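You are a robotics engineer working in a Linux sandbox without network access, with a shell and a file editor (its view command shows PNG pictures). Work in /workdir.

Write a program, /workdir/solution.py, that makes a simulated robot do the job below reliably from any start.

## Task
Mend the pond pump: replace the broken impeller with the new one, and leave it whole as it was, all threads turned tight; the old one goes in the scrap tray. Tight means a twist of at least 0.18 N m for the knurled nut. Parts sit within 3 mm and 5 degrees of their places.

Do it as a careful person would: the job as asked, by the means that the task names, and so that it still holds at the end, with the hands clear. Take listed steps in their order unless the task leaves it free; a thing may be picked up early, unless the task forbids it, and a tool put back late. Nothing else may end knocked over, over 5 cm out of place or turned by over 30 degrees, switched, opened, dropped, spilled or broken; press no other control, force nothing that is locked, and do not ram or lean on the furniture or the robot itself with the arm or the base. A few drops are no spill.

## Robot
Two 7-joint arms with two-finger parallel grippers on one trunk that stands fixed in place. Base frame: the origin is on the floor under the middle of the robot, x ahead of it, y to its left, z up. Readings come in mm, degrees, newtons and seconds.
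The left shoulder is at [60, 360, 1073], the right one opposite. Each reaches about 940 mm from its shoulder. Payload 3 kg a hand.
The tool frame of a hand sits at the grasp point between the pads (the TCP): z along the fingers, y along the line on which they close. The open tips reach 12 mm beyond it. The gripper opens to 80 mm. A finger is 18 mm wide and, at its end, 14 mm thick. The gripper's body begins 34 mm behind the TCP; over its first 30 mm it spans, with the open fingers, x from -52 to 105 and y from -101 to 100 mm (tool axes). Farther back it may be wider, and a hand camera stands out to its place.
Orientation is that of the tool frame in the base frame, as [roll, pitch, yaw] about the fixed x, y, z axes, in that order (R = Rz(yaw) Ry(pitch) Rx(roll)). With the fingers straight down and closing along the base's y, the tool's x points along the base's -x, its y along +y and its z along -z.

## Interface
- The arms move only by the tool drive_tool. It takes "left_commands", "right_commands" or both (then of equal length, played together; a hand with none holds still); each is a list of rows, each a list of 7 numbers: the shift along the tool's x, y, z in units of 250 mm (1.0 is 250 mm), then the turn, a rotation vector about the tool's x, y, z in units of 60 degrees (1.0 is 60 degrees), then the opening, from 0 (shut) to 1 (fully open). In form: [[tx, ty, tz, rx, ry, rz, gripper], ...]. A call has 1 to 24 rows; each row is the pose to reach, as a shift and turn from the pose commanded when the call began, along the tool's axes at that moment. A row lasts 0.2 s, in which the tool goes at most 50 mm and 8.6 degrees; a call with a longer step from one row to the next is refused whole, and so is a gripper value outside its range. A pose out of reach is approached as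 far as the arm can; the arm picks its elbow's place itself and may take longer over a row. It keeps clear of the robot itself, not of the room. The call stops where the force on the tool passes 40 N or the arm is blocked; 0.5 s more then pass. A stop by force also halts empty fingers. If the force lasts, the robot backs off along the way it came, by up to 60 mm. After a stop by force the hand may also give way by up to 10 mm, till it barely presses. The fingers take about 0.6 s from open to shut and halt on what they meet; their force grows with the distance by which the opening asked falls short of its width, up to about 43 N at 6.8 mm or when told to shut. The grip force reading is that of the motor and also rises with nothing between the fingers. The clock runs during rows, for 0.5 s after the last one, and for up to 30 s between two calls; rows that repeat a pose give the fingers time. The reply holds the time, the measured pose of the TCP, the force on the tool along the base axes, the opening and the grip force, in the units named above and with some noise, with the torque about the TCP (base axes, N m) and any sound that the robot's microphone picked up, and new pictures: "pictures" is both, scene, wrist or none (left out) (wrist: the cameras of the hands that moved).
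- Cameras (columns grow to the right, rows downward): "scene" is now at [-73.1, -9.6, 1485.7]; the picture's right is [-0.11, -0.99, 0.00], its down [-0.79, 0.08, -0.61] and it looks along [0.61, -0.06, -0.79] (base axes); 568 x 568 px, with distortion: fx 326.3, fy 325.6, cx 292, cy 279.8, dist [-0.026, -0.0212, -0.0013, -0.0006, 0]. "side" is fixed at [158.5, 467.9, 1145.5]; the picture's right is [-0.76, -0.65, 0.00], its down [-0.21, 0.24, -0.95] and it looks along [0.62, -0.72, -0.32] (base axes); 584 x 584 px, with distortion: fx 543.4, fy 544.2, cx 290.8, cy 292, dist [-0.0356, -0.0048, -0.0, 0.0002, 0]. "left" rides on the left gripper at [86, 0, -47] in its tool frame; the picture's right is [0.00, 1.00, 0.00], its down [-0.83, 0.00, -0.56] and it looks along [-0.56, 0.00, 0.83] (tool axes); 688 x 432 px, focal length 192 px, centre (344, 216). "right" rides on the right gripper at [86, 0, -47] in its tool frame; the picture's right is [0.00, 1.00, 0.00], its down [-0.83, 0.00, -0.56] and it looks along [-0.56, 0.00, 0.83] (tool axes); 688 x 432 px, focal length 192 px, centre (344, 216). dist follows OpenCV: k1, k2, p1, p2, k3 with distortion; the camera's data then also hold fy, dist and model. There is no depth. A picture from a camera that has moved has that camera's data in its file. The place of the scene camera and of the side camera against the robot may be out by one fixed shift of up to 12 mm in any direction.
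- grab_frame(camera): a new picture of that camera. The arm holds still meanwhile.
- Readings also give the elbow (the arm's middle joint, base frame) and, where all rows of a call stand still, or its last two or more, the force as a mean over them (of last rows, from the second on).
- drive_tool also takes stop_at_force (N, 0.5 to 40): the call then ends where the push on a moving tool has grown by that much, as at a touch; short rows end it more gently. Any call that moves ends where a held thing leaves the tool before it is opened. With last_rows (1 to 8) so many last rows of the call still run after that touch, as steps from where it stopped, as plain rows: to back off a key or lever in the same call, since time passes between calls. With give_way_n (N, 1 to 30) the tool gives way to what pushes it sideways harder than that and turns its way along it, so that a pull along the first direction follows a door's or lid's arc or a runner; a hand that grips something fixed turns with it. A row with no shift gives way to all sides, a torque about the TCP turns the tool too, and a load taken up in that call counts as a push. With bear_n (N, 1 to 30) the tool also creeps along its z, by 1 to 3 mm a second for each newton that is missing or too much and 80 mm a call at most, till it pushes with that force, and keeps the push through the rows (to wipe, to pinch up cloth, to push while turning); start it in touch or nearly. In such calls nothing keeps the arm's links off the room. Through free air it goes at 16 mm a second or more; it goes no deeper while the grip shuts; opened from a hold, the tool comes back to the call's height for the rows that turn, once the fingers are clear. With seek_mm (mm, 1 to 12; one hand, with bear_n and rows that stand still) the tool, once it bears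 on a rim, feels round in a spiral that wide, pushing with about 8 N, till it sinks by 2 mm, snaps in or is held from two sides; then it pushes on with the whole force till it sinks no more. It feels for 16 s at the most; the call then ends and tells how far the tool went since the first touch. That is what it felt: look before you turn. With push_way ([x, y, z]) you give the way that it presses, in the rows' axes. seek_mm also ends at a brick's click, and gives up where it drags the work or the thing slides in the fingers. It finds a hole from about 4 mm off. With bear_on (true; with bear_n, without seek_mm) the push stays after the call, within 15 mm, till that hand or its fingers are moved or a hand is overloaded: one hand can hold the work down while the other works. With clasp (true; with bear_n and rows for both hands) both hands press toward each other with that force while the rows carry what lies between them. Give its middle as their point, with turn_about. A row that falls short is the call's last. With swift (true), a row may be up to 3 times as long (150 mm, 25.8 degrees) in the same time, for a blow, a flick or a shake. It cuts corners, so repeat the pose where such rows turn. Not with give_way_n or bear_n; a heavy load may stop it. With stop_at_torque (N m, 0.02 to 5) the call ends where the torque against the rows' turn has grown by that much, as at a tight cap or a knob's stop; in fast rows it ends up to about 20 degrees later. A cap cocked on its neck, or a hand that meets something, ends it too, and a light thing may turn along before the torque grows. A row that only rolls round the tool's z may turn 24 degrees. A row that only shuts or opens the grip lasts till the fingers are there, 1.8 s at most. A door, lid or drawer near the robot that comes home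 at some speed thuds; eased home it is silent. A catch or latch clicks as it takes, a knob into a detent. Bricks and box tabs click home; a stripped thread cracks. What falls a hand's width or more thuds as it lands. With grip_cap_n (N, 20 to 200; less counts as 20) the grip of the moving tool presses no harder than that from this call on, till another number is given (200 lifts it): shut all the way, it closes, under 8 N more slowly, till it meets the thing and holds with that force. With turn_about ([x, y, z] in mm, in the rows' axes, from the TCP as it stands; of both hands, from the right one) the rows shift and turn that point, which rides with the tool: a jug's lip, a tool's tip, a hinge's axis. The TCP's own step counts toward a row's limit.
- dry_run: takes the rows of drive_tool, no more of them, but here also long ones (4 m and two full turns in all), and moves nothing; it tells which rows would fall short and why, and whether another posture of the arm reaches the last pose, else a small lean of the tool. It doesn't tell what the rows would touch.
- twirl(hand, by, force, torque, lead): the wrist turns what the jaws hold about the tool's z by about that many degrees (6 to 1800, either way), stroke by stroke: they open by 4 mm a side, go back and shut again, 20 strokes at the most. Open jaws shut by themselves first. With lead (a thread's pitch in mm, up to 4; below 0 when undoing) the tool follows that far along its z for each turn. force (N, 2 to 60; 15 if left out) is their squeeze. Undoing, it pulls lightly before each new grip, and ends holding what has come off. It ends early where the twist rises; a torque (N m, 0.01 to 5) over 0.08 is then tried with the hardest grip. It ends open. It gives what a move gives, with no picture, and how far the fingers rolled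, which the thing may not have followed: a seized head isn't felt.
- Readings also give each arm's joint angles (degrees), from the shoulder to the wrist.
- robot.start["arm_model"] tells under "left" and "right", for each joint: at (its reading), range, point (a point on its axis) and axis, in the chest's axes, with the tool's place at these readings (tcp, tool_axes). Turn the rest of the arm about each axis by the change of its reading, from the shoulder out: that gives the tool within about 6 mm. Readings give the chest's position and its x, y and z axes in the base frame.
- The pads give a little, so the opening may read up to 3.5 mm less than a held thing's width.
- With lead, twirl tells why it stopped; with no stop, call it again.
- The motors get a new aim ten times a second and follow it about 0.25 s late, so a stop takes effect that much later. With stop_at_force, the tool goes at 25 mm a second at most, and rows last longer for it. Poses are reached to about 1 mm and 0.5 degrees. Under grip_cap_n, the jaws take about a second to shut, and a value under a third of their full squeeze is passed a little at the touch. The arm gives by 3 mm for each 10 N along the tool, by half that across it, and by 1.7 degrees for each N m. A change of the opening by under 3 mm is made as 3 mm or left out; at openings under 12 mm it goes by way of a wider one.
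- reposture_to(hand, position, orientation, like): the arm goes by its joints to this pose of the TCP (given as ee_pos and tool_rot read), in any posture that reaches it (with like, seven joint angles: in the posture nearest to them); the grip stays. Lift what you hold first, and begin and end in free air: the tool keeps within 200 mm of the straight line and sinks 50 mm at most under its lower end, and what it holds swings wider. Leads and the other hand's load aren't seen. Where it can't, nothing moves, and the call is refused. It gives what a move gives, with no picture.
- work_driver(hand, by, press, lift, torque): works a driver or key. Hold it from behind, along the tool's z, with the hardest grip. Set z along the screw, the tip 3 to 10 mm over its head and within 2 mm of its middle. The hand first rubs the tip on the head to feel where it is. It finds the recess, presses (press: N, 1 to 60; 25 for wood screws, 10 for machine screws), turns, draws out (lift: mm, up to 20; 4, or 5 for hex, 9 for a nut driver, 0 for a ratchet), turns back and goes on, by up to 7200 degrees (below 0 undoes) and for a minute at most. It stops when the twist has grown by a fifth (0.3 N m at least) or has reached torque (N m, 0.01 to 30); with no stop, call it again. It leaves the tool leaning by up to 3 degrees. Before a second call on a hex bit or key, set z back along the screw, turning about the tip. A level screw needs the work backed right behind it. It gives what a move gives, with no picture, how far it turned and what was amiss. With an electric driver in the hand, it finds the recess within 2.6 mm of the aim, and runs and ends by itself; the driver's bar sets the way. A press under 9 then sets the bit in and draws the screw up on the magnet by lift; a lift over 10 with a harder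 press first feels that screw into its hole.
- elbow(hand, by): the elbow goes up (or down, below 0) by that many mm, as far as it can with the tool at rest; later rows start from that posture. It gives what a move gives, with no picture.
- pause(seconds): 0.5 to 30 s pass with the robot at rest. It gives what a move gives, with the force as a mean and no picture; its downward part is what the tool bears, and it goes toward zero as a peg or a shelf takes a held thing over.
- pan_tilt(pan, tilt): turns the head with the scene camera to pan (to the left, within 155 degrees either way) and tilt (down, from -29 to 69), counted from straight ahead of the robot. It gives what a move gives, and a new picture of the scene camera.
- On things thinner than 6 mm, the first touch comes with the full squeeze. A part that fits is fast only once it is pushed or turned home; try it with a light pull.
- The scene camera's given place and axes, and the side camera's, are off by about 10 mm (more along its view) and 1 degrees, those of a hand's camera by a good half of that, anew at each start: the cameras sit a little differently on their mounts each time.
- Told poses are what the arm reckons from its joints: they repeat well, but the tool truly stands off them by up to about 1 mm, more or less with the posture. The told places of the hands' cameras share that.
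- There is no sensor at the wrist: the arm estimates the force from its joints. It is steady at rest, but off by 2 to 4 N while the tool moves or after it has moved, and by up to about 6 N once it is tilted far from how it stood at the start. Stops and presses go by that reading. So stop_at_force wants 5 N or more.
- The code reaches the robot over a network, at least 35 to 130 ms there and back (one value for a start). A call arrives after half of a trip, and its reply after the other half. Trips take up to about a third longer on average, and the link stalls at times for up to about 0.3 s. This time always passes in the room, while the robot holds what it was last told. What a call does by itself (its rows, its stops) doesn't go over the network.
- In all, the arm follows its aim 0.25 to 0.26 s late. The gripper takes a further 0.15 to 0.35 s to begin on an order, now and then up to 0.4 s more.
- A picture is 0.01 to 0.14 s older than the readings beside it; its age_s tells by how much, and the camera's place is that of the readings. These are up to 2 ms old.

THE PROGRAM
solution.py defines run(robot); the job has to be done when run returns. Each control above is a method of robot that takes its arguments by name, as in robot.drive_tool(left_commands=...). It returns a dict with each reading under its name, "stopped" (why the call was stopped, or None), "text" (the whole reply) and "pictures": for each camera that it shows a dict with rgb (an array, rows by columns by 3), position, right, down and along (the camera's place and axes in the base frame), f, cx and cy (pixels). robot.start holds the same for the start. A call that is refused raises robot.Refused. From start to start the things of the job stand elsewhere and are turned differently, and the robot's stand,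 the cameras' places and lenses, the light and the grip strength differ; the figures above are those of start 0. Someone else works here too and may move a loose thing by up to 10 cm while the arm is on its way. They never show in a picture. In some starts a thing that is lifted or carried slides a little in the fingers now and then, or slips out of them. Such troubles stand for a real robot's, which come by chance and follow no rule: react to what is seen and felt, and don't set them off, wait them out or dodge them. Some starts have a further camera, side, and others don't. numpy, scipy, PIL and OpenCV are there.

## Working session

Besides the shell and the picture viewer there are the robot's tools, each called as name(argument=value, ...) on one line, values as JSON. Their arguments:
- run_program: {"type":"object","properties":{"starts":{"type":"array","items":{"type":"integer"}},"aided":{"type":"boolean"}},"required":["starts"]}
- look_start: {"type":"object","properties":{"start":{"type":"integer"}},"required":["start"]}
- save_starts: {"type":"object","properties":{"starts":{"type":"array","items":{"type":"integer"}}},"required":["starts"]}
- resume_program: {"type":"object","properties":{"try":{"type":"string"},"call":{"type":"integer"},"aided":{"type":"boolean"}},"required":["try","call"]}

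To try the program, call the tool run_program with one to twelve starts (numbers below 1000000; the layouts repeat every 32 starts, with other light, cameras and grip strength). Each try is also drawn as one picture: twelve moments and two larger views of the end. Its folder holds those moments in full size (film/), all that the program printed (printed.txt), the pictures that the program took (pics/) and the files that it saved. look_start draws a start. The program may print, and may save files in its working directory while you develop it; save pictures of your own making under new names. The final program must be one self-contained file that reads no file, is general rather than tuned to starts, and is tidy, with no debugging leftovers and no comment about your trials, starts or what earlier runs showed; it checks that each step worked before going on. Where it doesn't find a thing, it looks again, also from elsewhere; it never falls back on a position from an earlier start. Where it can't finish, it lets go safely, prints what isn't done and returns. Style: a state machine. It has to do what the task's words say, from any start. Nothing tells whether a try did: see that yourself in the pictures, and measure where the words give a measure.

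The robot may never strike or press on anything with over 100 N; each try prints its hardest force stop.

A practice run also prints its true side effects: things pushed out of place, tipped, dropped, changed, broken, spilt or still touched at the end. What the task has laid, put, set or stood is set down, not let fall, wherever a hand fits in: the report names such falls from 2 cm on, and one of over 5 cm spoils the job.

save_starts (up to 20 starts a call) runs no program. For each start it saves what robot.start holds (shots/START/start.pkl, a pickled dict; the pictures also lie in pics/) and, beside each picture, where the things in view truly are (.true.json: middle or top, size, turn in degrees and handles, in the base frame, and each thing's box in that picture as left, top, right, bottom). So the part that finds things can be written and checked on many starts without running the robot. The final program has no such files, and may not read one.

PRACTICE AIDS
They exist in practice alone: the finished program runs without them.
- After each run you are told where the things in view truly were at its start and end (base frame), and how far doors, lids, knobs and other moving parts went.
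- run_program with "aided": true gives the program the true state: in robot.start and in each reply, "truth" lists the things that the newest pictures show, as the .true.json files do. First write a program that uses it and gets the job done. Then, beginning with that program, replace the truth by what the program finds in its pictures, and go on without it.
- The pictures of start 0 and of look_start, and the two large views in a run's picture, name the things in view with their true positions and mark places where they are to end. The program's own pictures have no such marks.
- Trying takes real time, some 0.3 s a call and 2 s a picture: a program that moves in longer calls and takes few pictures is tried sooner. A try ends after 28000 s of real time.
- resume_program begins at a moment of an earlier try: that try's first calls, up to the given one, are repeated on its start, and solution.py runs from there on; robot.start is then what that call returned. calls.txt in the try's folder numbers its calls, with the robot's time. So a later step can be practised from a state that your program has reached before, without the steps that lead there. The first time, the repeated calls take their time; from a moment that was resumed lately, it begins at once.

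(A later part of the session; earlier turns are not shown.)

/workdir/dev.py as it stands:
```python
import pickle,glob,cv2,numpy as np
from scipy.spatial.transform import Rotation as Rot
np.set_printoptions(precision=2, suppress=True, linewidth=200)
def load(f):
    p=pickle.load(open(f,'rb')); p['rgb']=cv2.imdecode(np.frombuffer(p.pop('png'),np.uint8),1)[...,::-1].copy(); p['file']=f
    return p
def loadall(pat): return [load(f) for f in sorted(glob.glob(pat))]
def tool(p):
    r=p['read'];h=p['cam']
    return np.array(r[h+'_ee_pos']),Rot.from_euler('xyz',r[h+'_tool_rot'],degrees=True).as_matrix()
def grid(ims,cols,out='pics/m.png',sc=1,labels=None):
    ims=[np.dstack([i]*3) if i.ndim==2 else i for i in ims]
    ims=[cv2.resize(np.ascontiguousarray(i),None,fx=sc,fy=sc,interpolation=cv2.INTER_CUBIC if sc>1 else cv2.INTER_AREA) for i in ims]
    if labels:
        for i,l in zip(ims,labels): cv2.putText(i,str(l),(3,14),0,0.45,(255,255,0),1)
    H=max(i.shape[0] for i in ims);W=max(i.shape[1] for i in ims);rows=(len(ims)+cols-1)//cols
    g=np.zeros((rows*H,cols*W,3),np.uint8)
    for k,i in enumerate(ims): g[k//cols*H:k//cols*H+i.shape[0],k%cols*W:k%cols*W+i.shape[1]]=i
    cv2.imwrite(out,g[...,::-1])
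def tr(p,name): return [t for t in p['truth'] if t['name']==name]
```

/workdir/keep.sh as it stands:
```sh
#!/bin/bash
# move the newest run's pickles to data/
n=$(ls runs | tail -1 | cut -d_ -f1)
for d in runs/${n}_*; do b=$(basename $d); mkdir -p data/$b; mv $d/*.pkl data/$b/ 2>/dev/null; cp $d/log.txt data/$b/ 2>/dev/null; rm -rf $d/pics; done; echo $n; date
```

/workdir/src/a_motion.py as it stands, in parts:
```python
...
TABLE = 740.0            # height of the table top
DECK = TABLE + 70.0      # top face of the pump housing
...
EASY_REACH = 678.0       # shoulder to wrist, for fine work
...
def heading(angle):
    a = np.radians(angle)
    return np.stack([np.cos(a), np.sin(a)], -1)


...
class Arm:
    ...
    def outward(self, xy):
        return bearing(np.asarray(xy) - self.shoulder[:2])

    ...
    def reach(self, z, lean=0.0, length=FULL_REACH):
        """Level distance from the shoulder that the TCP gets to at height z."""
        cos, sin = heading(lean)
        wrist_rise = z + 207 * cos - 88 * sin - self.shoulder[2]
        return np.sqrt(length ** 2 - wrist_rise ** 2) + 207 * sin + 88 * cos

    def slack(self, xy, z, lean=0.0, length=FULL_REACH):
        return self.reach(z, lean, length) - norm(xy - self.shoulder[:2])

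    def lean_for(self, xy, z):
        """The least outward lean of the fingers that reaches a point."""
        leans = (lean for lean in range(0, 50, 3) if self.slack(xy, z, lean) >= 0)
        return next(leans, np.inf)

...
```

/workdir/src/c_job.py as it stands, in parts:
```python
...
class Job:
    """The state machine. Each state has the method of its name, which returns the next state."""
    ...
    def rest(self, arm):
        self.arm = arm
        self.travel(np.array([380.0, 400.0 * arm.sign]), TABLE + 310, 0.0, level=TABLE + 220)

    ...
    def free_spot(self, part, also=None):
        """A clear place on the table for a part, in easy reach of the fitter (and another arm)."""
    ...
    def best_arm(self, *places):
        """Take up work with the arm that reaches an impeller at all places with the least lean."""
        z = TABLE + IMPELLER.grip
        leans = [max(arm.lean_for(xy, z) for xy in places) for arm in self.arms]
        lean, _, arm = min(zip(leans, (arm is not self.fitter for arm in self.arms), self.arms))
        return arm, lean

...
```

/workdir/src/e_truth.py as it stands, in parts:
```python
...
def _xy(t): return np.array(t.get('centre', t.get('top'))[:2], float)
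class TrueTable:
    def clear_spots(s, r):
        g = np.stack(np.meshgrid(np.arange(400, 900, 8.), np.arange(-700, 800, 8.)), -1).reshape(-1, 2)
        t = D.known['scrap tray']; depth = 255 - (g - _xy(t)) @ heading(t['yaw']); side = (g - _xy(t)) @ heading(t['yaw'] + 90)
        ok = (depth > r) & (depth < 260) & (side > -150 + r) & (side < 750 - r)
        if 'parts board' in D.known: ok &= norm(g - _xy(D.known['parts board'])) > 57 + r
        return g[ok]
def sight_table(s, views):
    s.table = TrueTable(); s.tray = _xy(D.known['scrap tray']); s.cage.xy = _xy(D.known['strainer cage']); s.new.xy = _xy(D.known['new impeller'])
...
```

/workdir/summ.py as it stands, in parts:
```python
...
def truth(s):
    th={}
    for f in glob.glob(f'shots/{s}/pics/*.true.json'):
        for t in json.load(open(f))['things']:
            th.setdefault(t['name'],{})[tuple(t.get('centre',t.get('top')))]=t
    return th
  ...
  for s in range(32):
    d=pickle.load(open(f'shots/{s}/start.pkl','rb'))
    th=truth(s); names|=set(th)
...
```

run_program(starts=[0,2,5,24], aided=true)

```text
start 0: the program ran to its end; ended at 403 s after 229 calls; force stops 0; side effects: none; picture: runs/013_start0/film.png
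truly, at the start (base frame, mm): pump housing middle [685.0, -97.0, 783.0], turned -123.0 degrees; new impeller middle [670.0, 197.0, 774.0], turned -33.0 degrees; pump cover middle [676.0, -84.0, 826.0], turned -123.0 degrees; knurled nut middle [648.0, -126.0, 824.0], turned -123.0 degrees; knurled nut middle [653.0, -38.0, 824.0], turned -123.0 degrees; strainer cage middle [676.0, -83.0, 840.0], turned -123.0 degrees; scrap tray top [746.0, -339.0, 744.0], turned -97.0 degrees; parts board middle [810.0, 187.0, 753.0], turned -97.0 degrees
truly, at the end (base frame, mm): pump housing middle [687.0, -97.0, 783.0], turned -120.0 degrees; new impeller middle [670.0, 197.0, 774.0], turned -33.0 degrees; pump cover middle [679.0, -83.0, 826.0], turned -120.0 degrees; knurled nut middle [653.0, -127.0, 830.0], turned 8.0 degrees; knurled nut middle [808.0, -459.0, 748.0], turned -19.0 degrees; knurled nut middle [791.0, -540.0, 748.0], turned -32.0 degrees; strainer cage middle [664.0, -499.0, 777.0], turned -161.0 degrees; scrap tray top [746.0, -339.0, 744.0], turned -97.0 degrees
Trying to undo the nuts: no free place for the knurled nut.
Setting a part down: no free place for the knurled nut.
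Trying to take the cover off: no free place for the pump cover.
Setting a part down: no free place for the pump cover.
Trying to take the cover off: no free place for the pump cover.
Setting a part down: no free place for the pump cover.
Trying to take the cover off: no free place for the pump cover.
Setting a part down: no free place for the pump cover.
Trying to take the cover off: no free place for the pump cover.
Setting a part down: no free place for the pump cover.
Trying to take the cover off: no free place for the pump cover.
Setting a part down: no free place for the pump cover.
Trying to take the cover off: no free place for the pump cover.
Setting a part down: no free place for the pump cover.
Not done: take the cover off; put the broken impeller in the tray; seat the new impeller; seat the cover; turn the nuts tight; slide the pump back to its place; press the cage on

start 2: the program ran to its end; ended at 117 s after 76 calls; force stops 0; side effects: none; picture: runs/013_start2/film.png
truly, at the start (base frame, mm): pump housing middle [818.0, 125.0, 783.0], turned -138.0 degrees; new impeller middle [657.0, 280.0, 774.0], turned -136.0 degrees; pump cover middle [814.0, 141.0, 826.0], turned -138.0 degrees; knurled nut middle [776.0, 107.0, 824.0], turned -138.0 degrees; knurled nut middle [803.0, 191.0, 824.0], turned -138.0 degrees; strainer cage middle [814.0, 141.0, 840.0], turned -138.0 degrees; scrap tray top [822.0, -138.0, 744.0], turned -86.0 degrees; parts board middle [713.0, 302.0, 753.0], turned -95.0 degrees; scrap tray middle [822.0, -138.0, 755.0], turned -86.0 degrees
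truly, at the end (base frame, mm): pump housing middle [818.0, 125.0, 783.0], turned -138.0 degrees; new impeller middle [657.0, 280.0, 774.0], turned -136.0 degrees; pump cover middle [814.0, 141.0, 826.0], turned -138.0 degrees; knurled nut middle [776.0, 107.0, 824.0], turned -138.0 degrees; knurled nut middle [803.0, 191.0, 824.0], turned -138.0 degrees; strainer cage middle [814.0, 140.0, 841.0], turned -138.0 degrees; scrap tray top [822.0, -138.0, 744.0], turned -86.0 degrees
Trying to take the cage off: no free place for the strainer cage.
Setting a part down: no free place for the strainer cage.
Trying to take the cage off: no free place for the strainer cage.
Setting a part down: no free place for the strainer cage.
Trying to take the cage off: no free place for the strainer cage.
Setting a part down: no free place for the strainer cage.
Trying to take the cage off: no free place for the strainer cage.
Setting a part down: no free place for the strainer cage.
Trying to take the cage off: no free place for the strainer cage.
Setting a part down: no free place for the strainer cage.
Trying to take the cage off: no free place for the strainer cage.
Setting a part down: no free place for the strainer cage.
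Not done: take the cage off; draw the pump within reach; undo the nuts; take the cover off; put the broken impeller in the tray; seat the new impeller; seat the cover; turn the nuts tight; slide the pump back to its place; press the cage on

start 5: the program ran to its end; ended at 118 s after 76 calls; force stops 0; side effects: none; picture: runs/013_start5/film.png
truly, at the start (base frame, mm): pump housing middle [709.0, 351.0, 783.0], turned -139.0 degrees; new impeller middle [709.0, 635.0, 774.0], turned 97.0 degrees; pump cover middle [704.0, 366.0, 826.0], turned -139.0 degrees; knurled nut middle [666.0, 333.0, 824.0], turned -139.0 degrees; knurled nut middle [695.0, 417.0, 824.0], turned -139.0 degrees; strainer cage middle [704.0, 366.0, 840.0], turned -139.0 degrees; scrap tray top [804.0, 73.0, 744.0], turned -76.0 degrees
truly, at the end (base frame, mm): pump housing middle [709.0, 351.0, 783.0], turned -139.0 degrees; new impeller middle [709.0, 635.0, 774.0], turned 97.0 degrees; pump cover middle [704.0, 366.0, 826.0], turned -139.0 degrees; knurled nut middle [666.0, 333.0, 824.0], turned -139.0 degrees; knurled nut middle [695.0, 417.0, 824.0], turned -139.0 degrees; strainer cage middle [705.0, 366.0, 841.0], turned -144.0 degrees; scrap tray top [804.0, 73.0, 744.0], turned -76.0 degrees
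Trying to take the cage off: no free place for the strainer cage.
Setting a part down: no free place for the strainer cage.
Trying to take the cage off: no free place for the strainer cage.
Setting a part down: no free place for the strainer cage.
Trying to take the cage off: no free place for the strainer cage.
Setting a part down: no free place for the strainer cage.
Trying to take the cage off: no free place for the strainer cage.
Setting a part down: no free place for the strainer cage.
Trying to take the cage off: no free place for the strainer cage.
Setting a part down: no free place for the strainer cage.
Trying to take the cage off: no free place for the strainer cage.
Setting a part down: no free place for the strainer cage.
Not done: take the cage off; draw the pump within reach; undo the nuts; take the cover off; put the broken impeller in the tray; seat the new impeller; seat the cover; turn the nuts tight; slide the pump back to its place; press the cage on

start 24: the program ran to its end; ended at 412 s after 226 calls; force stops 0; side effects: none; picture: runs/013_start24/film.png
truly, at the start (base frame, mm): pump housing middle [673.0, -83.0, 783.0], turned -63.0 degrees; new impeller middle [905.0, 136.0, 774.0], turned -86.0 degrees; pump cover middle [657.0, -83.0, 826.0], turned -63.0 degrees; knurled nut middle [685.0, -41.0, 824.0], turned -63.0 degrees; knurled nut middle [606.0, -80.0, 824.0], turned -63.0 degrees; strainer cage middle [657.0, -83.0, 840.0], turned -63.0 degrees; scrap tray top [716.0, -386.0, 744.0], turned -102.0 degrees
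truly, at the end (base frame, mm): pump housing middle [673.0, -83.0, 783.0], turned -63.0 degrees; new impeller middle [905.0, 136.0, 774.0], turned -86.0 degrees; pump cover middle [657.0, -83.0, 826.0], turned -63.0 degrees; knurled nut middle [649.0, -516.0, 748.0], turned -143.0 degrees; knurled nut middle [600.0, -460.0, 748.0], turned -143.0 degrees; knurled nut middle [608.0, -396.0, 748.0], turned -136.0 degrees; strainer cage middle [776.0, -572.0, 777.0], turned -105.0 degrees; scrap tray top [716.0, -386.0, 744.0], turned -102.0 degrees
Trying to take the cover off: no free place for the pump cover.
Setting a part down: no free place for the pump cover.
Trying to take the cover off: no free place for the pump cover.
Setting a part down: no free place for the pump cover.
Trying to take the cover off: no free place for the pump cover.
Setting a part down: no free place for the pump cover.
Trying to take the cover off: no free place for the pump cover.
Setting a part down: no free place for the pump cover.
Trying to take the cover off: no free place for the pump cover.
Setting a part down: no free place for the pump cover.
Trying to take the cover off: no free place for the pump cover.
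Setting a part down: no free place for the pump cover.
Not done: take the cover off; put the broken impeller in the tray; seat the new impeller; seat the cover; turn the nuts tight; slide the pump back to its place; press the cage on
```

```bash
cd /workdir && ./keep.sh; cut -c1-230 data/013_start0/log.txt | sed 's/  */ /g' | head -105
```

```text
013
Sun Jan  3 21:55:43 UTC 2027
1 1s r survey.rest.travel [ 380. -400. 1050. 0. 0.] e [-0.4 -0.2 -0.2 0. 0.1 -0.2] F [ 0.8 3.1 -0.2] T -0.02 g 79.9
2 2s r survey.look [ 380. -400. 1050. 0. 16.] e [-0.2 -0.2 0.3 0. -0.2 -0.1] F [-0.4 2. 0.2] T -0.18 g 79.9
 pic 1 pump housing [685, -97, 783] y-123 t0; new impeller [670, 197, 774] y-33 t0; pump cover [676, -84, 826] y-123 t0; knurled nut [648, -126, 824] y-123 t0; knurled nut [653, -38, 824] y-123 t0; strainer cage [676, -83, 840
3 5s l survey.rest.travel [ 380. 400. 1050. 0. 0.] e [-0.6 -0.3 -0.3 0. 0.2 0.2] F [ 1.5 1.4 -0.4] T -0.01 g 79.9
4 6s l survey.look [ 380. 400. 1050. 0. 16.] e [-0.2 -0.1 -0.4 0. -0. 0.1] F [ 0.4 0.4 -0.7] T -0.02 g 79.9
 pic 2 
5 10s r survey.calibrate.look_over.travel.look [ 676. -83. 1002. 24.2 0. ] e [-0.2 0. -0.4 -0.2 -0.1 -0. ] F [ 1.2 -0.4 -1.5] T -0.12 g 79.9
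 pic 3 scrap tray [746, -339, 755] y-97 t0; leaflet [1005, -8, 873] y-78 t0
6 12s r survey.calibrate.look_over.travel [ 675.9 -83. 1001.9 189.2 0. ] e [-0.2 -0.5 -0.3 0.3 0.2 -0. ] F [0. 1.3 0.9] T 0.03 g 79.9
7 13s r survey.calibrate.look_over.travel.look [676. -83. 922. 189.2 0. ] e [-0.2 -0.3 0. -0.1 0.2 -0. ] F [-1. 0.6 1.6] T 0.0 g 79.9
 pic 4 
8 14s r survey.calibrate.look_over.travel [675.9 -83.1 922. 69.2 0. ] e [-0. 0.1 0. -0.5 -0.1 -0. ] F [-0.4 0.3 1.1] T -0.11 g 79.9
9 16s r survey.calibrate.look_over.travel.look [676. -83. 922. 69.2 0. ] e [-0.1 0. -0.2 0.1 -0.1 -0. ] F [-0.3 -0.1 1.8] T -0.13 g 79.9
 pic 5 
10 17s r survey.calibrate.look_over.travel [676. -83. 921.9 -50.8 0. ] e [ 0.2 -0.6 0.4 -0.5 -0. -0.1] F [-1.7 -0.9 1.7] T 0.08 g 79.9
11 18s r survey.calibrate.look_over.travel.look [676. -83. 922. -50.8 0. ] e [ 0. -0.1 0.3 0.1 -0. -0.1] F [-0.9 -0.9 2.2] T 0.08 g 79.9
 pic 6 
12 20s r survey.calibrate.look_over.travel [676. -83. 922.1 24.2 0. ] e [-0.6 -0.1 0.2 0.2 -0. 0.2] F [0. 1. 0.2] T 0.05 g 79.9
13 21s r survey.calibrate.look_over.travel.look [676. -83. 922. 24.2 0. ] e [-0.5 -0.4 0.3 -0.2 0. 0.2] F [0.3 1.2 0.2] T 0.01 g 79.9
 pic 7 
14 22s r survey.calibrate.look [694.1 -74.9 947. 24.2 24. ] e [-0.3 -0.2 0. -0. -0.1 -0.1] F [ 1. 0.2 -2.6] T 0.15 g 79.9
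 pic 8 
15 24s r cage_off.hover.travel.look [676. -83. 916. 24.2 0. ] e [ 0.2 0.6 0. 0.2 -0.2 -0.1] F [0.1 0.9 0.1] T 0.05 g 60.1
 pic 9 
 = hover strainer cage None
16 26s r cage_off.close_on [676. -83. 895. 24.2 0. ] e [ 0.2 0. -0.1 0.1 -0.1 -0.1] F [-2.3 0.2 2. ] T -0.07 g 60.1
17 27s r cage_off.close_on [676. -83. 871. 24.2 0. ] e [ 0.7 -0.2 -0.2 0.2 -0.2 -0.1] F [-1.3 0.6 2.2] T 0.01 g 60.1
18 29s r cage_off.close_on.jaws [676. -83. 871. 24.2 0. ] e [ 1. -0.7 0. 0.1 -0.2 -0.1] F [-0.9 -0.9 1.4] T 0.02 g 31.0
19 30s r cage_off [676. -83. 891. 24.2 0. ] e [ 0.3 -0.1 -0.1 0.1 -0.2 -0.1] F [-0.8 2. -0.6] T -0.07 g 31.0 heard: pop
 = free_spot strainer cage [ 664. -500.]
20 31s r cage_off.put.travel [676. -83. 921. 24.2 0. ] e [ 0.2 0.2 0.3 0.1 -0.2 -0.1] F [-1.3 0.2 -1. ] T -0.2 g 31.0
21 34s r cage_off.put.travel [ 664.2 -500.1 921. -13.1 0. ] e [-0.2 -0.6 -0.9 -0.2 -0.2 -0. ] F [ 0. 1.1 -0.9] T -0.03 g 31.0
22 35s r cage_off.put.travel [ 664.2 -500.1 825. -13.1 0. ] e [-0. -0.2 -0.2 -0.2 -0.1 0.1] F [-0.6 0.1 0.4] T 0.1 g 31.0
23 37s r cage_off.put.feel_down [ 664.2 -500.1 803. -13.1 0. ] e [ 0.4 0.4 5.7 -0.2 -0.2 -0. ] F [ 1.2 0.2 -0.1] T 0.12 g 31.0 stopped in row 8 (right hand): the force on the tool changed by as much as was asked; the comm
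24 38s r cage_off.put.let_go.jaws [ 664.2 -500.1 808.7 -13.1 0. ] e [ 0.4 0.4 0. -0.2 -0.2 -0. ] F [1.2 0.2 0.9] T 0.11 g 60.1
25 40s r cage_off.put.let_go [ 664.2 -500.1 839.7 -13.1 0. ] e [-0.5 -0.2 -0.8 -0.2 -0.2 -0. ] F [0.4 0.4 0. ] T 0.06 g 60.1
26 41s r pump_near.look_at_pump.look_over.travel [ 664.2 -500.1 864. -13.1 0. ] e [-0.4 0.5 -0.4 -0.2 -0.2 -0. ] F [-0.3 0.7 -0.8] T 0.04 g 79.9
27 44s r pump_near.look_at_pump.look_over.travel.look [676. -83. 885. 24.2 0. ] e [-0.3 0.4 -0.4 -0. -0.2 0. ] F [ 0.7 -1.1 0.2] T 0.16 g 79.9
 pic 10 pump housing [684, -97, 783] y-123 t0; pump cover [676, -83, 826] y-123 t0; knurled nut [727, -86, 824] y-123 t0; strainer cage [664, -499, 777] y-161 t0; broken impeller [676, -83, 796] y-123 t0
 pump [675.3 -83.2 676. -83. 676. -83. 676. -83. 676. -83. ]
28 45s r nuts_off.look_at_pump.look_over.travel.look [675.9 -83. 885. 24.2 0. ] e [-0.3 0.1 -0.4 -0. -0.2 0. ] F [ 0.8 -1.2 0.3] T 0.15 g 79.9
 pic 11 
 pump [675.3 -83.2 676. -83. 676. -83. 676. -83. 676. -83. ]
29 47s r nuts_off.unscrew.hover.travel [675.8 -83. 884.9 -76.6 0. ] e [ 0.3 0.4 0.4 -0.3 -0.3 -0. ] F [-0.7 0.1 -0.3] T -0.14 g 60.1
30 48s r nuts_off.unscrew.hover.travel.look [726.8 -85.7 879. -76.6 0. ] e [ 0.2 0.3 0.5 0.2 -0.2 -0. ] F [0. 0.1 1.8] T 0.25 g 60.1
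 pic 12 
 = hover knurled nut None
31 50s r nuts_off.unscrew.close_on [727. -86. 851. -76.6 0. ] e [ 0. -0.8 0.5 -0.3 -0.2 -0. ] F [1.5 0.7 2.1] T 0.09 g 33.0
32 51s r nuts_off.unscrew.close_on [727. -86. 834. -76.6 0. ] e [ 0.5 -0.7 0.5 -0.3 -0.2 -0.1] F [0.6 0.6 3.8] T 0.12 g 33.0
33 52s r nuts_off.unscrew.close_on.jaws [727. -86. 834. -76.6 0. ] e [ 0.3 -0.6 0.3 -0.3 -0.2 -0. ] F [ 2.2 -1.1 2.1] T 0.01 g 24.4
34 55s r nuts_off.unscrew.stroke [727. -86. 834.8 211.4 0. ] e [ 0.1 -0.5 -0.1 0.2 -0. -0.1] F [0.8 0.8 1.6] T 0.18 g 24.4
35 56s r nuts_off.unscrew.stroke.jaws [727. -86. 834.8 211.4 0. ] e [ 0.1 -0.5 -0.1 0.1 -0. -0.1] F [0.4 1. 1.5] T 0.12 g 32.3
36 59s r nuts_off.unscrew.stroke [727. -86. 834.8 -76.6 0. ] e [ 0.3 -0.2 0.6 -0.4 -0.2 -0.1] F [-0.9 1.3 -0.6] T -0.05 g 32.3
37 60s r nuts_off.unscrew.stroke.jaws [727. -86. 834.8 -76.6 0. ] e [ 0. -0.1 0.7 -0.2 -0.2 -0. ] F [-2.3 0.4 -0.4] T 0.0 g 25.1
38 63s r nuts_off.unscrew.stroke [727. -86. 835.6 211.4 0. ] e [ 0.3 -0.2 0.3 0. -0. -0.1] F [1.1 0. 0.2] T 0.05 g 25.1
39 65s r nuts_off.unscrew.stroke.jaws [727. -86. 835.6 211.4 0. ] e [ 0.6 -0.4 0.3 -0.1 0. -0.1] F [1.4 0.4 0.1] T 0.01 g 33.0
40 68s r nuts_off.unscrew.stroke [727. -86. 835.6 -76.6 0. ] e [ 0.5 0.1 0.5 -0.3 -0.1 -0.1] F [0.5 1.3 0.2] T 0.16 g 33.0
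41 69s r nuts_off.unscrew.stroke.jaws [727. -86. 835.6 -76.6 0. ] e [ 0.3 -0.1 -0.1 -0.1 -0.1 -0.1] F [-0.9 1.4 0.5] T 0.12 g 24.8
42 72s r nuts_off.unscrew.stroke [727. -86. 836.4 211.4 0. ] e [ 0.4 -0.5 -0.4 -0.1 -0.1 -0.2] F [-0.9 1.7 -1.1] T 0.08 g 24.4
43 73s r nuts_off.unscrew.stroke.jaws [727. -86. 836.4 211.4 0. ] e [ 0.4 -0.5 -0.4 -0.2 -0.1 -0.2] F [-1.3 1.6 1.4] T 0.05 g 32.3
44 76s r nuts_off.unscrew.stroke [727. -86. 836.4 -76.6 0. ] e [ 0.4 -0.6 0.5 -0.8 -0.3 -0.1] F [-0.3 -1.1 0.8] T -0.08 g 32.3
45 78s r nuts_off.unscrew.stroke.jaws [727. -86. 836.4 -76.6 0. ] e [ 0.2 -0.1 0.5 0. 0.2 0. ] F [-0.1 -1.2 0.7] T -0.08 g 24.8
46 80s r nuts_off.unscrew.stroke [727. -86. 837.2 211.4 0. ] e [ 0.5 -0.3 0.1 0.1 0.1 -0.1] F [ 0.8 -0.4 -0.4] T 0.06 g 24.8
47 82s r nuts_off.unscrew.stroke.jaws [727. -86. 837.2 211.4 0. ] e [ 0.5 -0.3 0.2 0. 0.1 -0.1] F [ 0.9 -0.5 -0.6] T 0.04 g 33.0
48 85s r nuts_off.unscrew.stroke [727. -86. 837.2 -76.6 0. ] e [-0.3 0.1 0.5 -0.3 0. -0. ] F [ 0. -0.2 -1.7] T 0.1 g 33.0
49 86s r nuts_off.unscrew.stroke.jaws [727. -86. 837.2 -76.6 0. ] e [ 0.2 -0.1 0. -0.3 0. -0. ] F [ 2.4 0.3 -0.6] T 0.18 g 24.8
50 89s r nuts_off.unscrew.stroke [727. -86. 838. 211.4 0. ] e [ 0.5 -0.3 -0.5 0.1 -0. -0.2] F [ 2.2 0.7 -2.6] T 0.02 g 24.8
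51 90s r nuts_off.unscrew.stroke.jaws [727. -86. 838. 211.4 0. ] e [ 0.5 -0.3 0.6 0.1 -0. -0.2] F [ 1. 0.1 -0.5] T -0.06 g 32.7
52 94s r nuts_off.unscrew.stroke [727. -86. 838. -76.6 0. ] e [ 0.6 -0.7 0.7 -0.6 -0.1 0.1] F [0.9 0.4 1.2] T 0.11 g 32.7
53 95s r nuts_off.unscrew.stroke.jaws [727. -86. 838. -76.6 0. ] e [ 0.3 0. 0.7 -0.3 -0.1 0.1] F [0.8 0.1 2. ] T 0.01 g 24.4
54 98s r nuts_off.unscrew.stroke [727. -86. 838.8 211.4 0. ] e [ 0.6 -0.2 0.4 0.4 -0.1 -0.2] F [ 2.4 -1.1 -1.3] T 0.01 g 24.4
55 99s r nuts_off.unscrew.stroke.jaws [727. -86. 838.8 211.4 0. ] e [-0.3 0. 0.5 -0.1 0.3 0.1] F [ 0.2 -0.1 0.8] T 0.01 g 32.3
56 102s r nuts_off.unscrew.stroke [727. -86. 838.8 -76.6 0. ] e [-0.4 -0.3 -0.3 -0.5 -0.2 -0.1] F [-0.7 0.2 0.7] T 0.19 g 32.3
57 104s r nuts_off.unscrew.stroke.jaws [727. -86. 838.8 -76.6 0. ] e [ 0.4 -0.1 0.6 -0.3 -0.2 -0.1] F [ 1.3 0.4 -0.5] T 0.12 g 25.1
58 106s r nuts_off.unscrew.stroke [727. -86. 839.6 211.4 0. ] e [ 0.6 -0.2 0.3 -0.1 0.2 -0.1] F [ 0.8 -2.4 -0.2] T 0.06 g 25.1
59 108s r nuts_off.unscrew.stroke.jaws [727. -86. 839.6 211.4 0. ] e [ 0.5 -0.4 0.4 -0.1 0.1 -0.1] F [ 0.7 -0.8 0.4] T 0.03 g 33.0
60 111s r nuts_off.unscrew.stroke [727. -86. 839.6 -76.6 0. ] e [ 0.7 0. 0.6 -0.6 -0. 0. ] F [-0.4 -0.4 1.3] T 0.07 g 33.0
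61 112s r nuts_off.unscrew.stroke.jaws [727. -86. 839.6 -76.6 0. ] e [ 0.3 -0.7 0.3 -0.3 -0. 0.1] F [ 0.1 -0.6 2. ] T 0.14 g 24.8
62 115s r nuts_off.unscrew.stroke [727. -86. 840.4 211.4 0. ] e [ 0.1 -0.4 -0.2 0. -0.1 -0. ] F [-0.3 1.1 0.2] T 0.0 g 24.8
63 116s r nuts_off.unscrew [727. -86. 843.9 211.4 0. ] e [ 0.3 -0.1 -0.1 -0.2 -0.1 -0. ] F [-0.3 0.9 -0.7] T 0.01 g 24.8
64 117s r nuts_off.unscrew [727. -86. 854.2 211.4 0. ] e [-0.1 -0.5 -0.1 -0.2 -0.1 -0. ] F [ 0.4 0.4 -0.3] T -0.01 g 24.8
 = free_spot knurled nut [ 808. -460.]
65 118s r nuts_off.put.travel [727. -86. 870. 211.4 0. ] e [-0.3 -0.2 -0.4 -0.3 -0.1 0.1] F [-1.5 0. -0.2] T -0.01 g 24.8
66 120s r nuts_off.put.travel [ 808.2 -460. 870. 172.4 0. ] e [-0.3 0.1 -0.3 0. 0.1 -0.1] F [-0.1 2.3 -0.6] T 0.05 g 24.8
67 122s r nuts_off.put.travel [ 808.2 -460. 774. 172.4 0. ] e [ 0.1 -0.1 -0.1 0.2 0. -0.3] F [-1.2 -0.3 -0.5] T -0.01 g 24.8
68 124s r nuts_off.put.feel_down [ 808.2 -460. 752. 172.4 0. ] e [-0.1 0.3 5.9 0.1 0.1 -0.2] F [-1.3 -1.1 2.2] T -0.07 g 24.8 stopped in row 8 (right hand): the force on the tool changed by as much as was asked; the co
69 125s r nuts_off.put.let_go.jaws [ 808.2 -460. 757.9 172.4 0. ] e [-0.1 0.3 -0.1 0.1 0.1 -0.2] F [-1. -1.1 1.9] T -0.07 g 32.7
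70 126s r nuts_off.put.let_go [ 808.2 -460. 781.9 172.4 0. ] e [-0.2 -0.9 -0.2 0.1 -0. -0.2] F [ 0.4 0.9 -0.6] T -0.12 g 32.7
71 127s r nuts_off.look_at_pump.look_over.travel [ 808.2 -460. 864. 172.4 0. ] e [-0.2 -0.2 -0.3 0.1 -0.1 -0.2] F [ 0.5 -0.1 1.3] T 0.26 g 79.9
72 129s r nuts_off.look_at_pump.look_over.travel [ 808.2 -460. 864. 24.2 0. ] e [-0.1 -0.6 0.1 -0.6 0.3 -0.1] F [-1.1 0.5 1.8] T 0.02 g 79.9
73 132s r nuts_off.look_at_pump.look_over.travel.look [675.9 -83. 885. 24.2 0. ] e [ 0.2 -0.2 0.3 -0.1 -0.1 -0.1] F [-1.1 0.3 0.6] T 0.02 g 79.9
 pic 13 
 pump [676.3 -83.2 676. -83. 676. -83. 676. -83. 676. -83. ]
74 134s r nuts_off.unscrew.hover.travel [675.9 -83.1 885.1 -70.5 0. ] e [-0. 0.4 -0.3 -0.3 -0.2 0.1] F [0.6 0.7 0.1] T 0.2 g 60.1
75 135s r nuts_off.unscrew.hover.travel.look [652.9 -37.6 879. -70.5 0. ] e [-0.2 -0. 0.6 0.2 -0.2 0.1] F [-1. 1.2 1. ] T -0.12 g 60.1
 pic 14 knurled nut [808, -459, 748] y-19 t0
 = hover knurled nut None
76 137s r nuts_off.unscrew.close_on [653. -38. 851. -70.5 0. ] e [-0.2 0.6 -0.4 0.2 -0.2 0.1] F [-0.9 -0.4 0.9] T 0.03 g 33.0
77 138s r nuts_off.unscrew.close_on [653. -38. 834. -70.5 0. ] e [ 0. 0.2 0. 0.2 -0.2 0.1] F [-0.7 -0.2 2.5] T 0.11 g 33.0
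78 139s r nuts_off.unscrew.close_on.jaws [653. -38. 834. -70.5 0. ] e [ 0.2 0.2 0. 0.2 -0.2 0.1] F [1.5 0.7 2.2] T 0.1 g 24.8
79 142s r nuts_off.unscrew.stroke [653. -38. 834.8 217.5 0. ] e [ 0.5 0. -0.3 0.3 0.1 -0.2] F [ 0. -0.5 0.5] T 0.09 g 24.8
80 144s r nuts_off.unscrew.stroke.jaws [653. -38. 834.8 217.5 0. ] e [ 0.5 0. -0.3 0.2 0.1 -0.2] F [-0.7 0.3 1.2] T 0.06 g 32.7
81 147s r nuts_off.unscrew.stroke [653. -38. 834.8 -70.5 0. ] e [ 0. 0.1 -0.2 -0.4 -0.2 0.2] F [ 0.1 -1.2 1. ] T -0.07 g 32.7
82 148s r nuts_off.unscrew.stroke.jaws [653. -38. 834.8 -70.5 0. ] e [-0.2 -0.2 0. 0.2 -0.3 0.1] F [-0.9 -0.7 1.3] T -0.14 g 25.1
83 151s r nuts_off.unscrew.stroke [653. -38. 835.6 217.5 0. ] e [-0.2 -0.2 -0.5 -0.1 0.1 -0.1] F [-0.4 0.9 0.6] T 0.03 g 25.1
```

```bash
cd /workdir && python3 - <<'E'
from dev import *
P=loadall('data/013*/v00[12]*')
grid([p['rgb'] for p in P],2,sc=1,labels=[p['file'] for p in P])
E
```

```text
(no output)
```

View /workdir/pics/m.png

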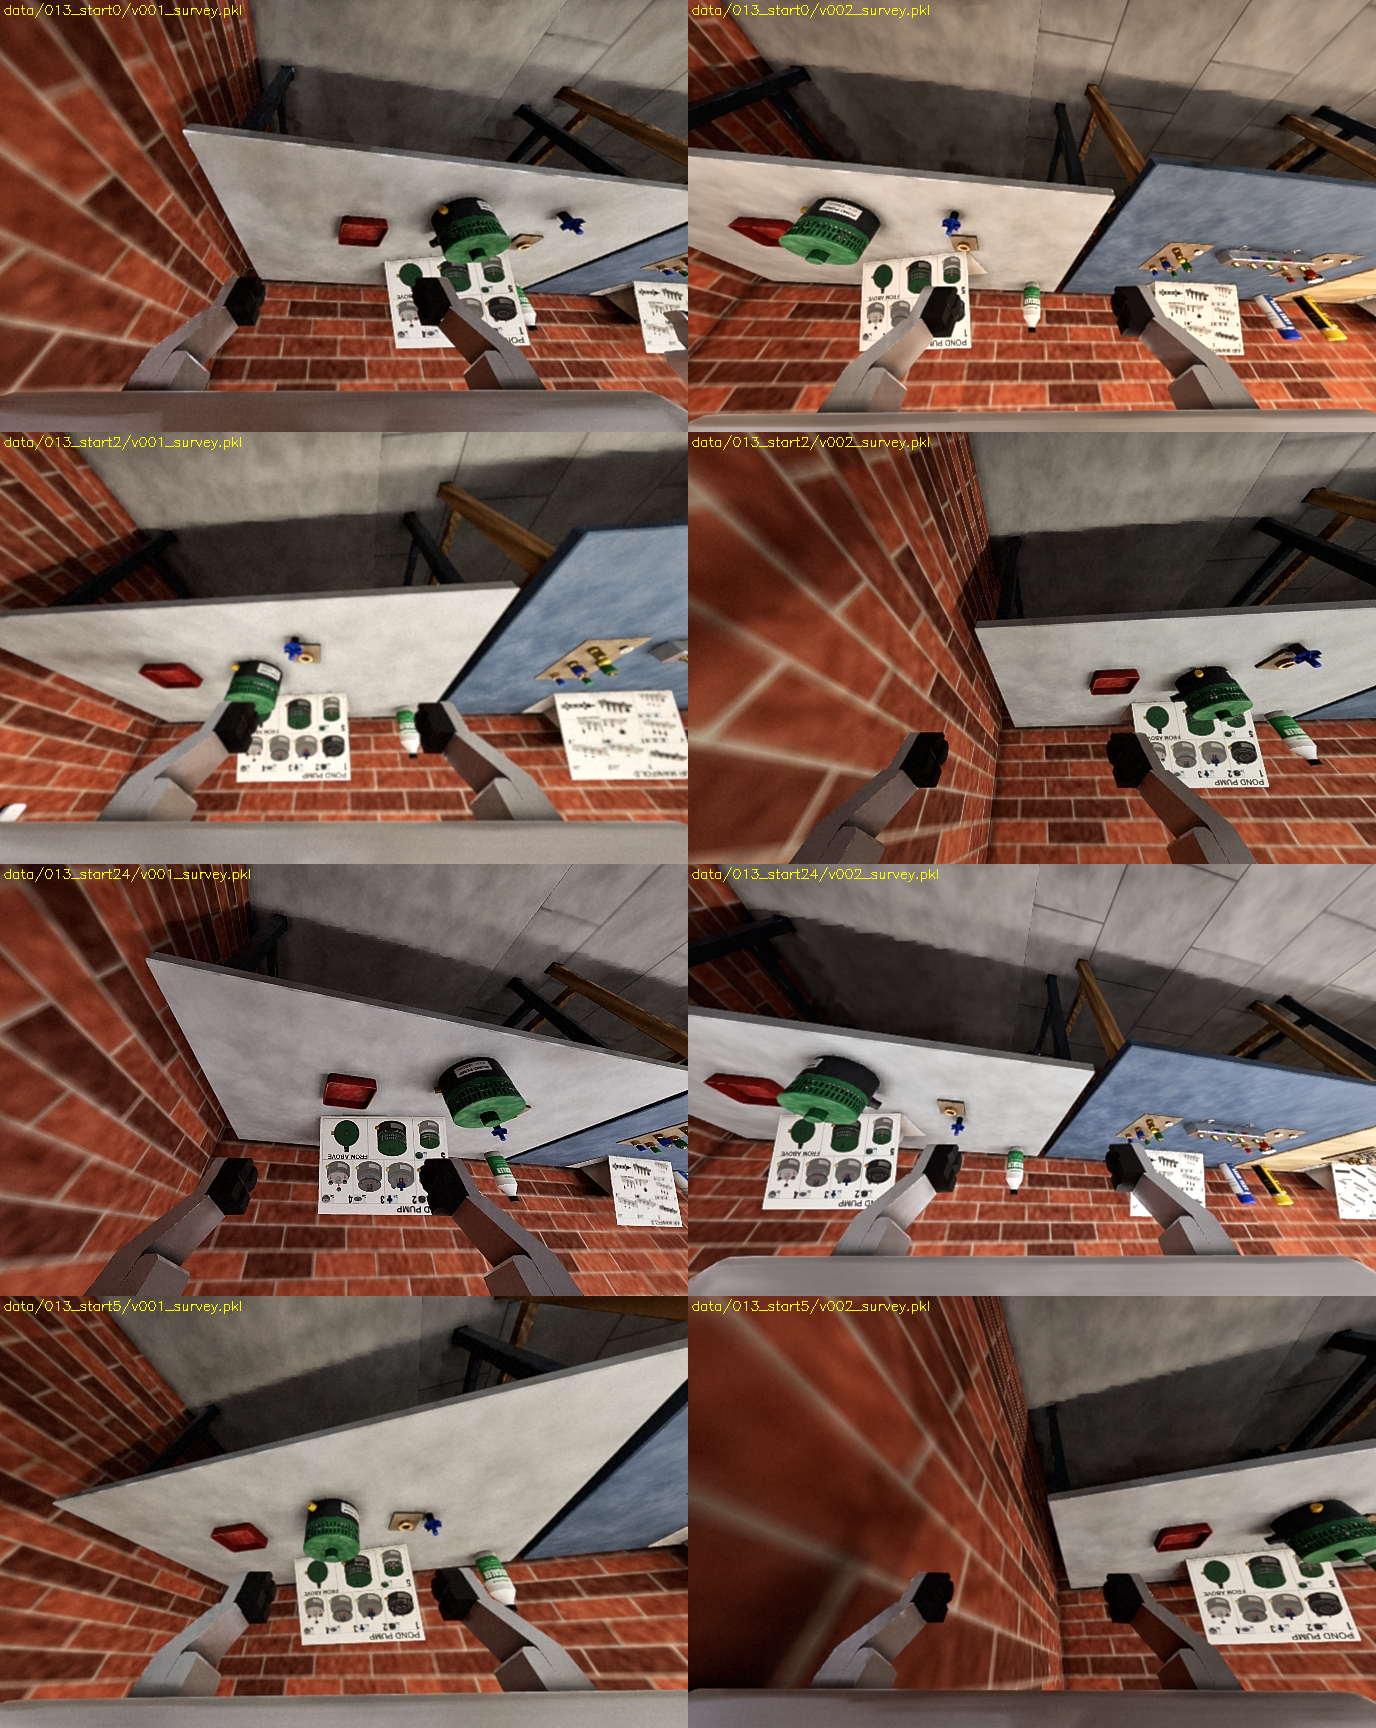

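```bash
cd /workdir && python3 - <<'E'
import re
def sub(f,a,b):
    s=open(f).read(); assert s.count(a)==1,(a,s.count(a)); open(f,'w').write(s.replace(a,b))
sub('src/e_truth.py',"depth = 255 - (g - _xy(t)) @ heading(t['yaw']); side = (g - _xy(t)) @ heading(t['yaw'] + 90)","depth = 255 + (g - _xy(t)) @ heading(t['yaw'] + 90); side = -(g - _xy(t)) @ heading(t['yaw'])")
sub('src/e_truth.py',"(side > -150 + r) & (side < 750 - r)","(side > -300 + r) & (side < 850 - r)")
sub('src/c_job.py',"np.array([380.0, 400.0 * arm.sign])","np.array([350.0, 290.0 * arm.sign])")
E
cat > ed.py <<'E'
def sub(f,a,b):
    s=open(f).read(); assert s.count(a)==1,(a,s.count(a)); open(f,'w').write(s.replace(a,b))
def between(f,a,b,new):
    s=open(f).read(); assert s.count(a)==1,(a,s.count(a)); i=s.index(a); j=s.index(b,i+len(a)); open(f,'w').write(s[:i]+new+s[j:])
E
cat > plantest.py <<'E'
import json,glob,pickle,sys
for f in ('a_motion','b_vision','c_job'): exec(open(f'src/{f}.py').read())
class D: known={}
exec(open('src/e_truth.py').read())
from dev import grid
ims=[]
for s in range(32):
    T=[t for f in glob.glob(f'shots/{s}/pics/*.true.json') for t in json.load(open(f))['things']]
    D.known={t['name']:t for t in T}
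    class R: start=pickle.load(open(f'shots/{s}/start.pkl','rb'))
    j=Job(R); j.sight_table(None); j.pump=j.cage.xy; home=j.pump; j.fitter=j.arm=arm=max(j.arms,key=lambda a:a.slack(j.pump,DECK))
    im=np.full((200,480,3),40,np.uint8); px=lambda p:(int((800-p[1])/3),int((1020-p[0])/3))
    for p in j.table.clear_spots(0): cv2.circle(im,px(p),2,(110,110,110),-1)
    def draw(p,r,c): cv2.circle(im,px(p),int(r/3),c,1)
    draw(j.tray,75,(255,0,0)); draw(j.pump,69,(0,0,0)); draw(j.new.xy,23,(0,100,255)); draw(arm.shoulder,arm.reach(758,0,EASY_REACH),(255,255,0))
    try:
        def park(p,c,also=None): p.xy=j.free_spot(p,also); p.where='table'; p.foot=TABLE; draw(p.xy,p.shape.radius,c)
        j.pump=j.pump+min(0,arm.slack(j.pump,834,length=EASY_REACH)-51)*heading(arm.outward(j.pump)); draw(j.pump,69,(255,255,255))
        park(j.cage,(0,255,0))
        for n in j.nuts: park(n,(255,255,255))
        j.cover.turn=D.known['strainer cage']['yaw']; park(j.cover,(255,0,255))
        c,l=j.best_arm(j.tray); txt=''
        if arm.lean_for(j.tray,804): j.old.xy=j.tray; park(j.old,(200,130,0),c); c,l=j.best_arm(j.old.xy,j.tray); txt+=f' old {c.side[0]}{l}'
        j.old.where='tray'; j.old.xy=j.tray
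        c,l=j.best_arm(j.new.xy)
        if c is not arm or l: park(j.new,(0,255,255),c); txt+=f' new {c.side[0]}{l}'
    except Setback as e: txt=str(e)
    cv2.putText(im,f'{s} {txt}',(3,14),0,0.45,(255,255,255),1); ims.append(im)
grid(ims,4)
E
time python3 plantest.py
```

```text
real	0m4.616s
user	0m4.382s
sys	0m0.225s
```

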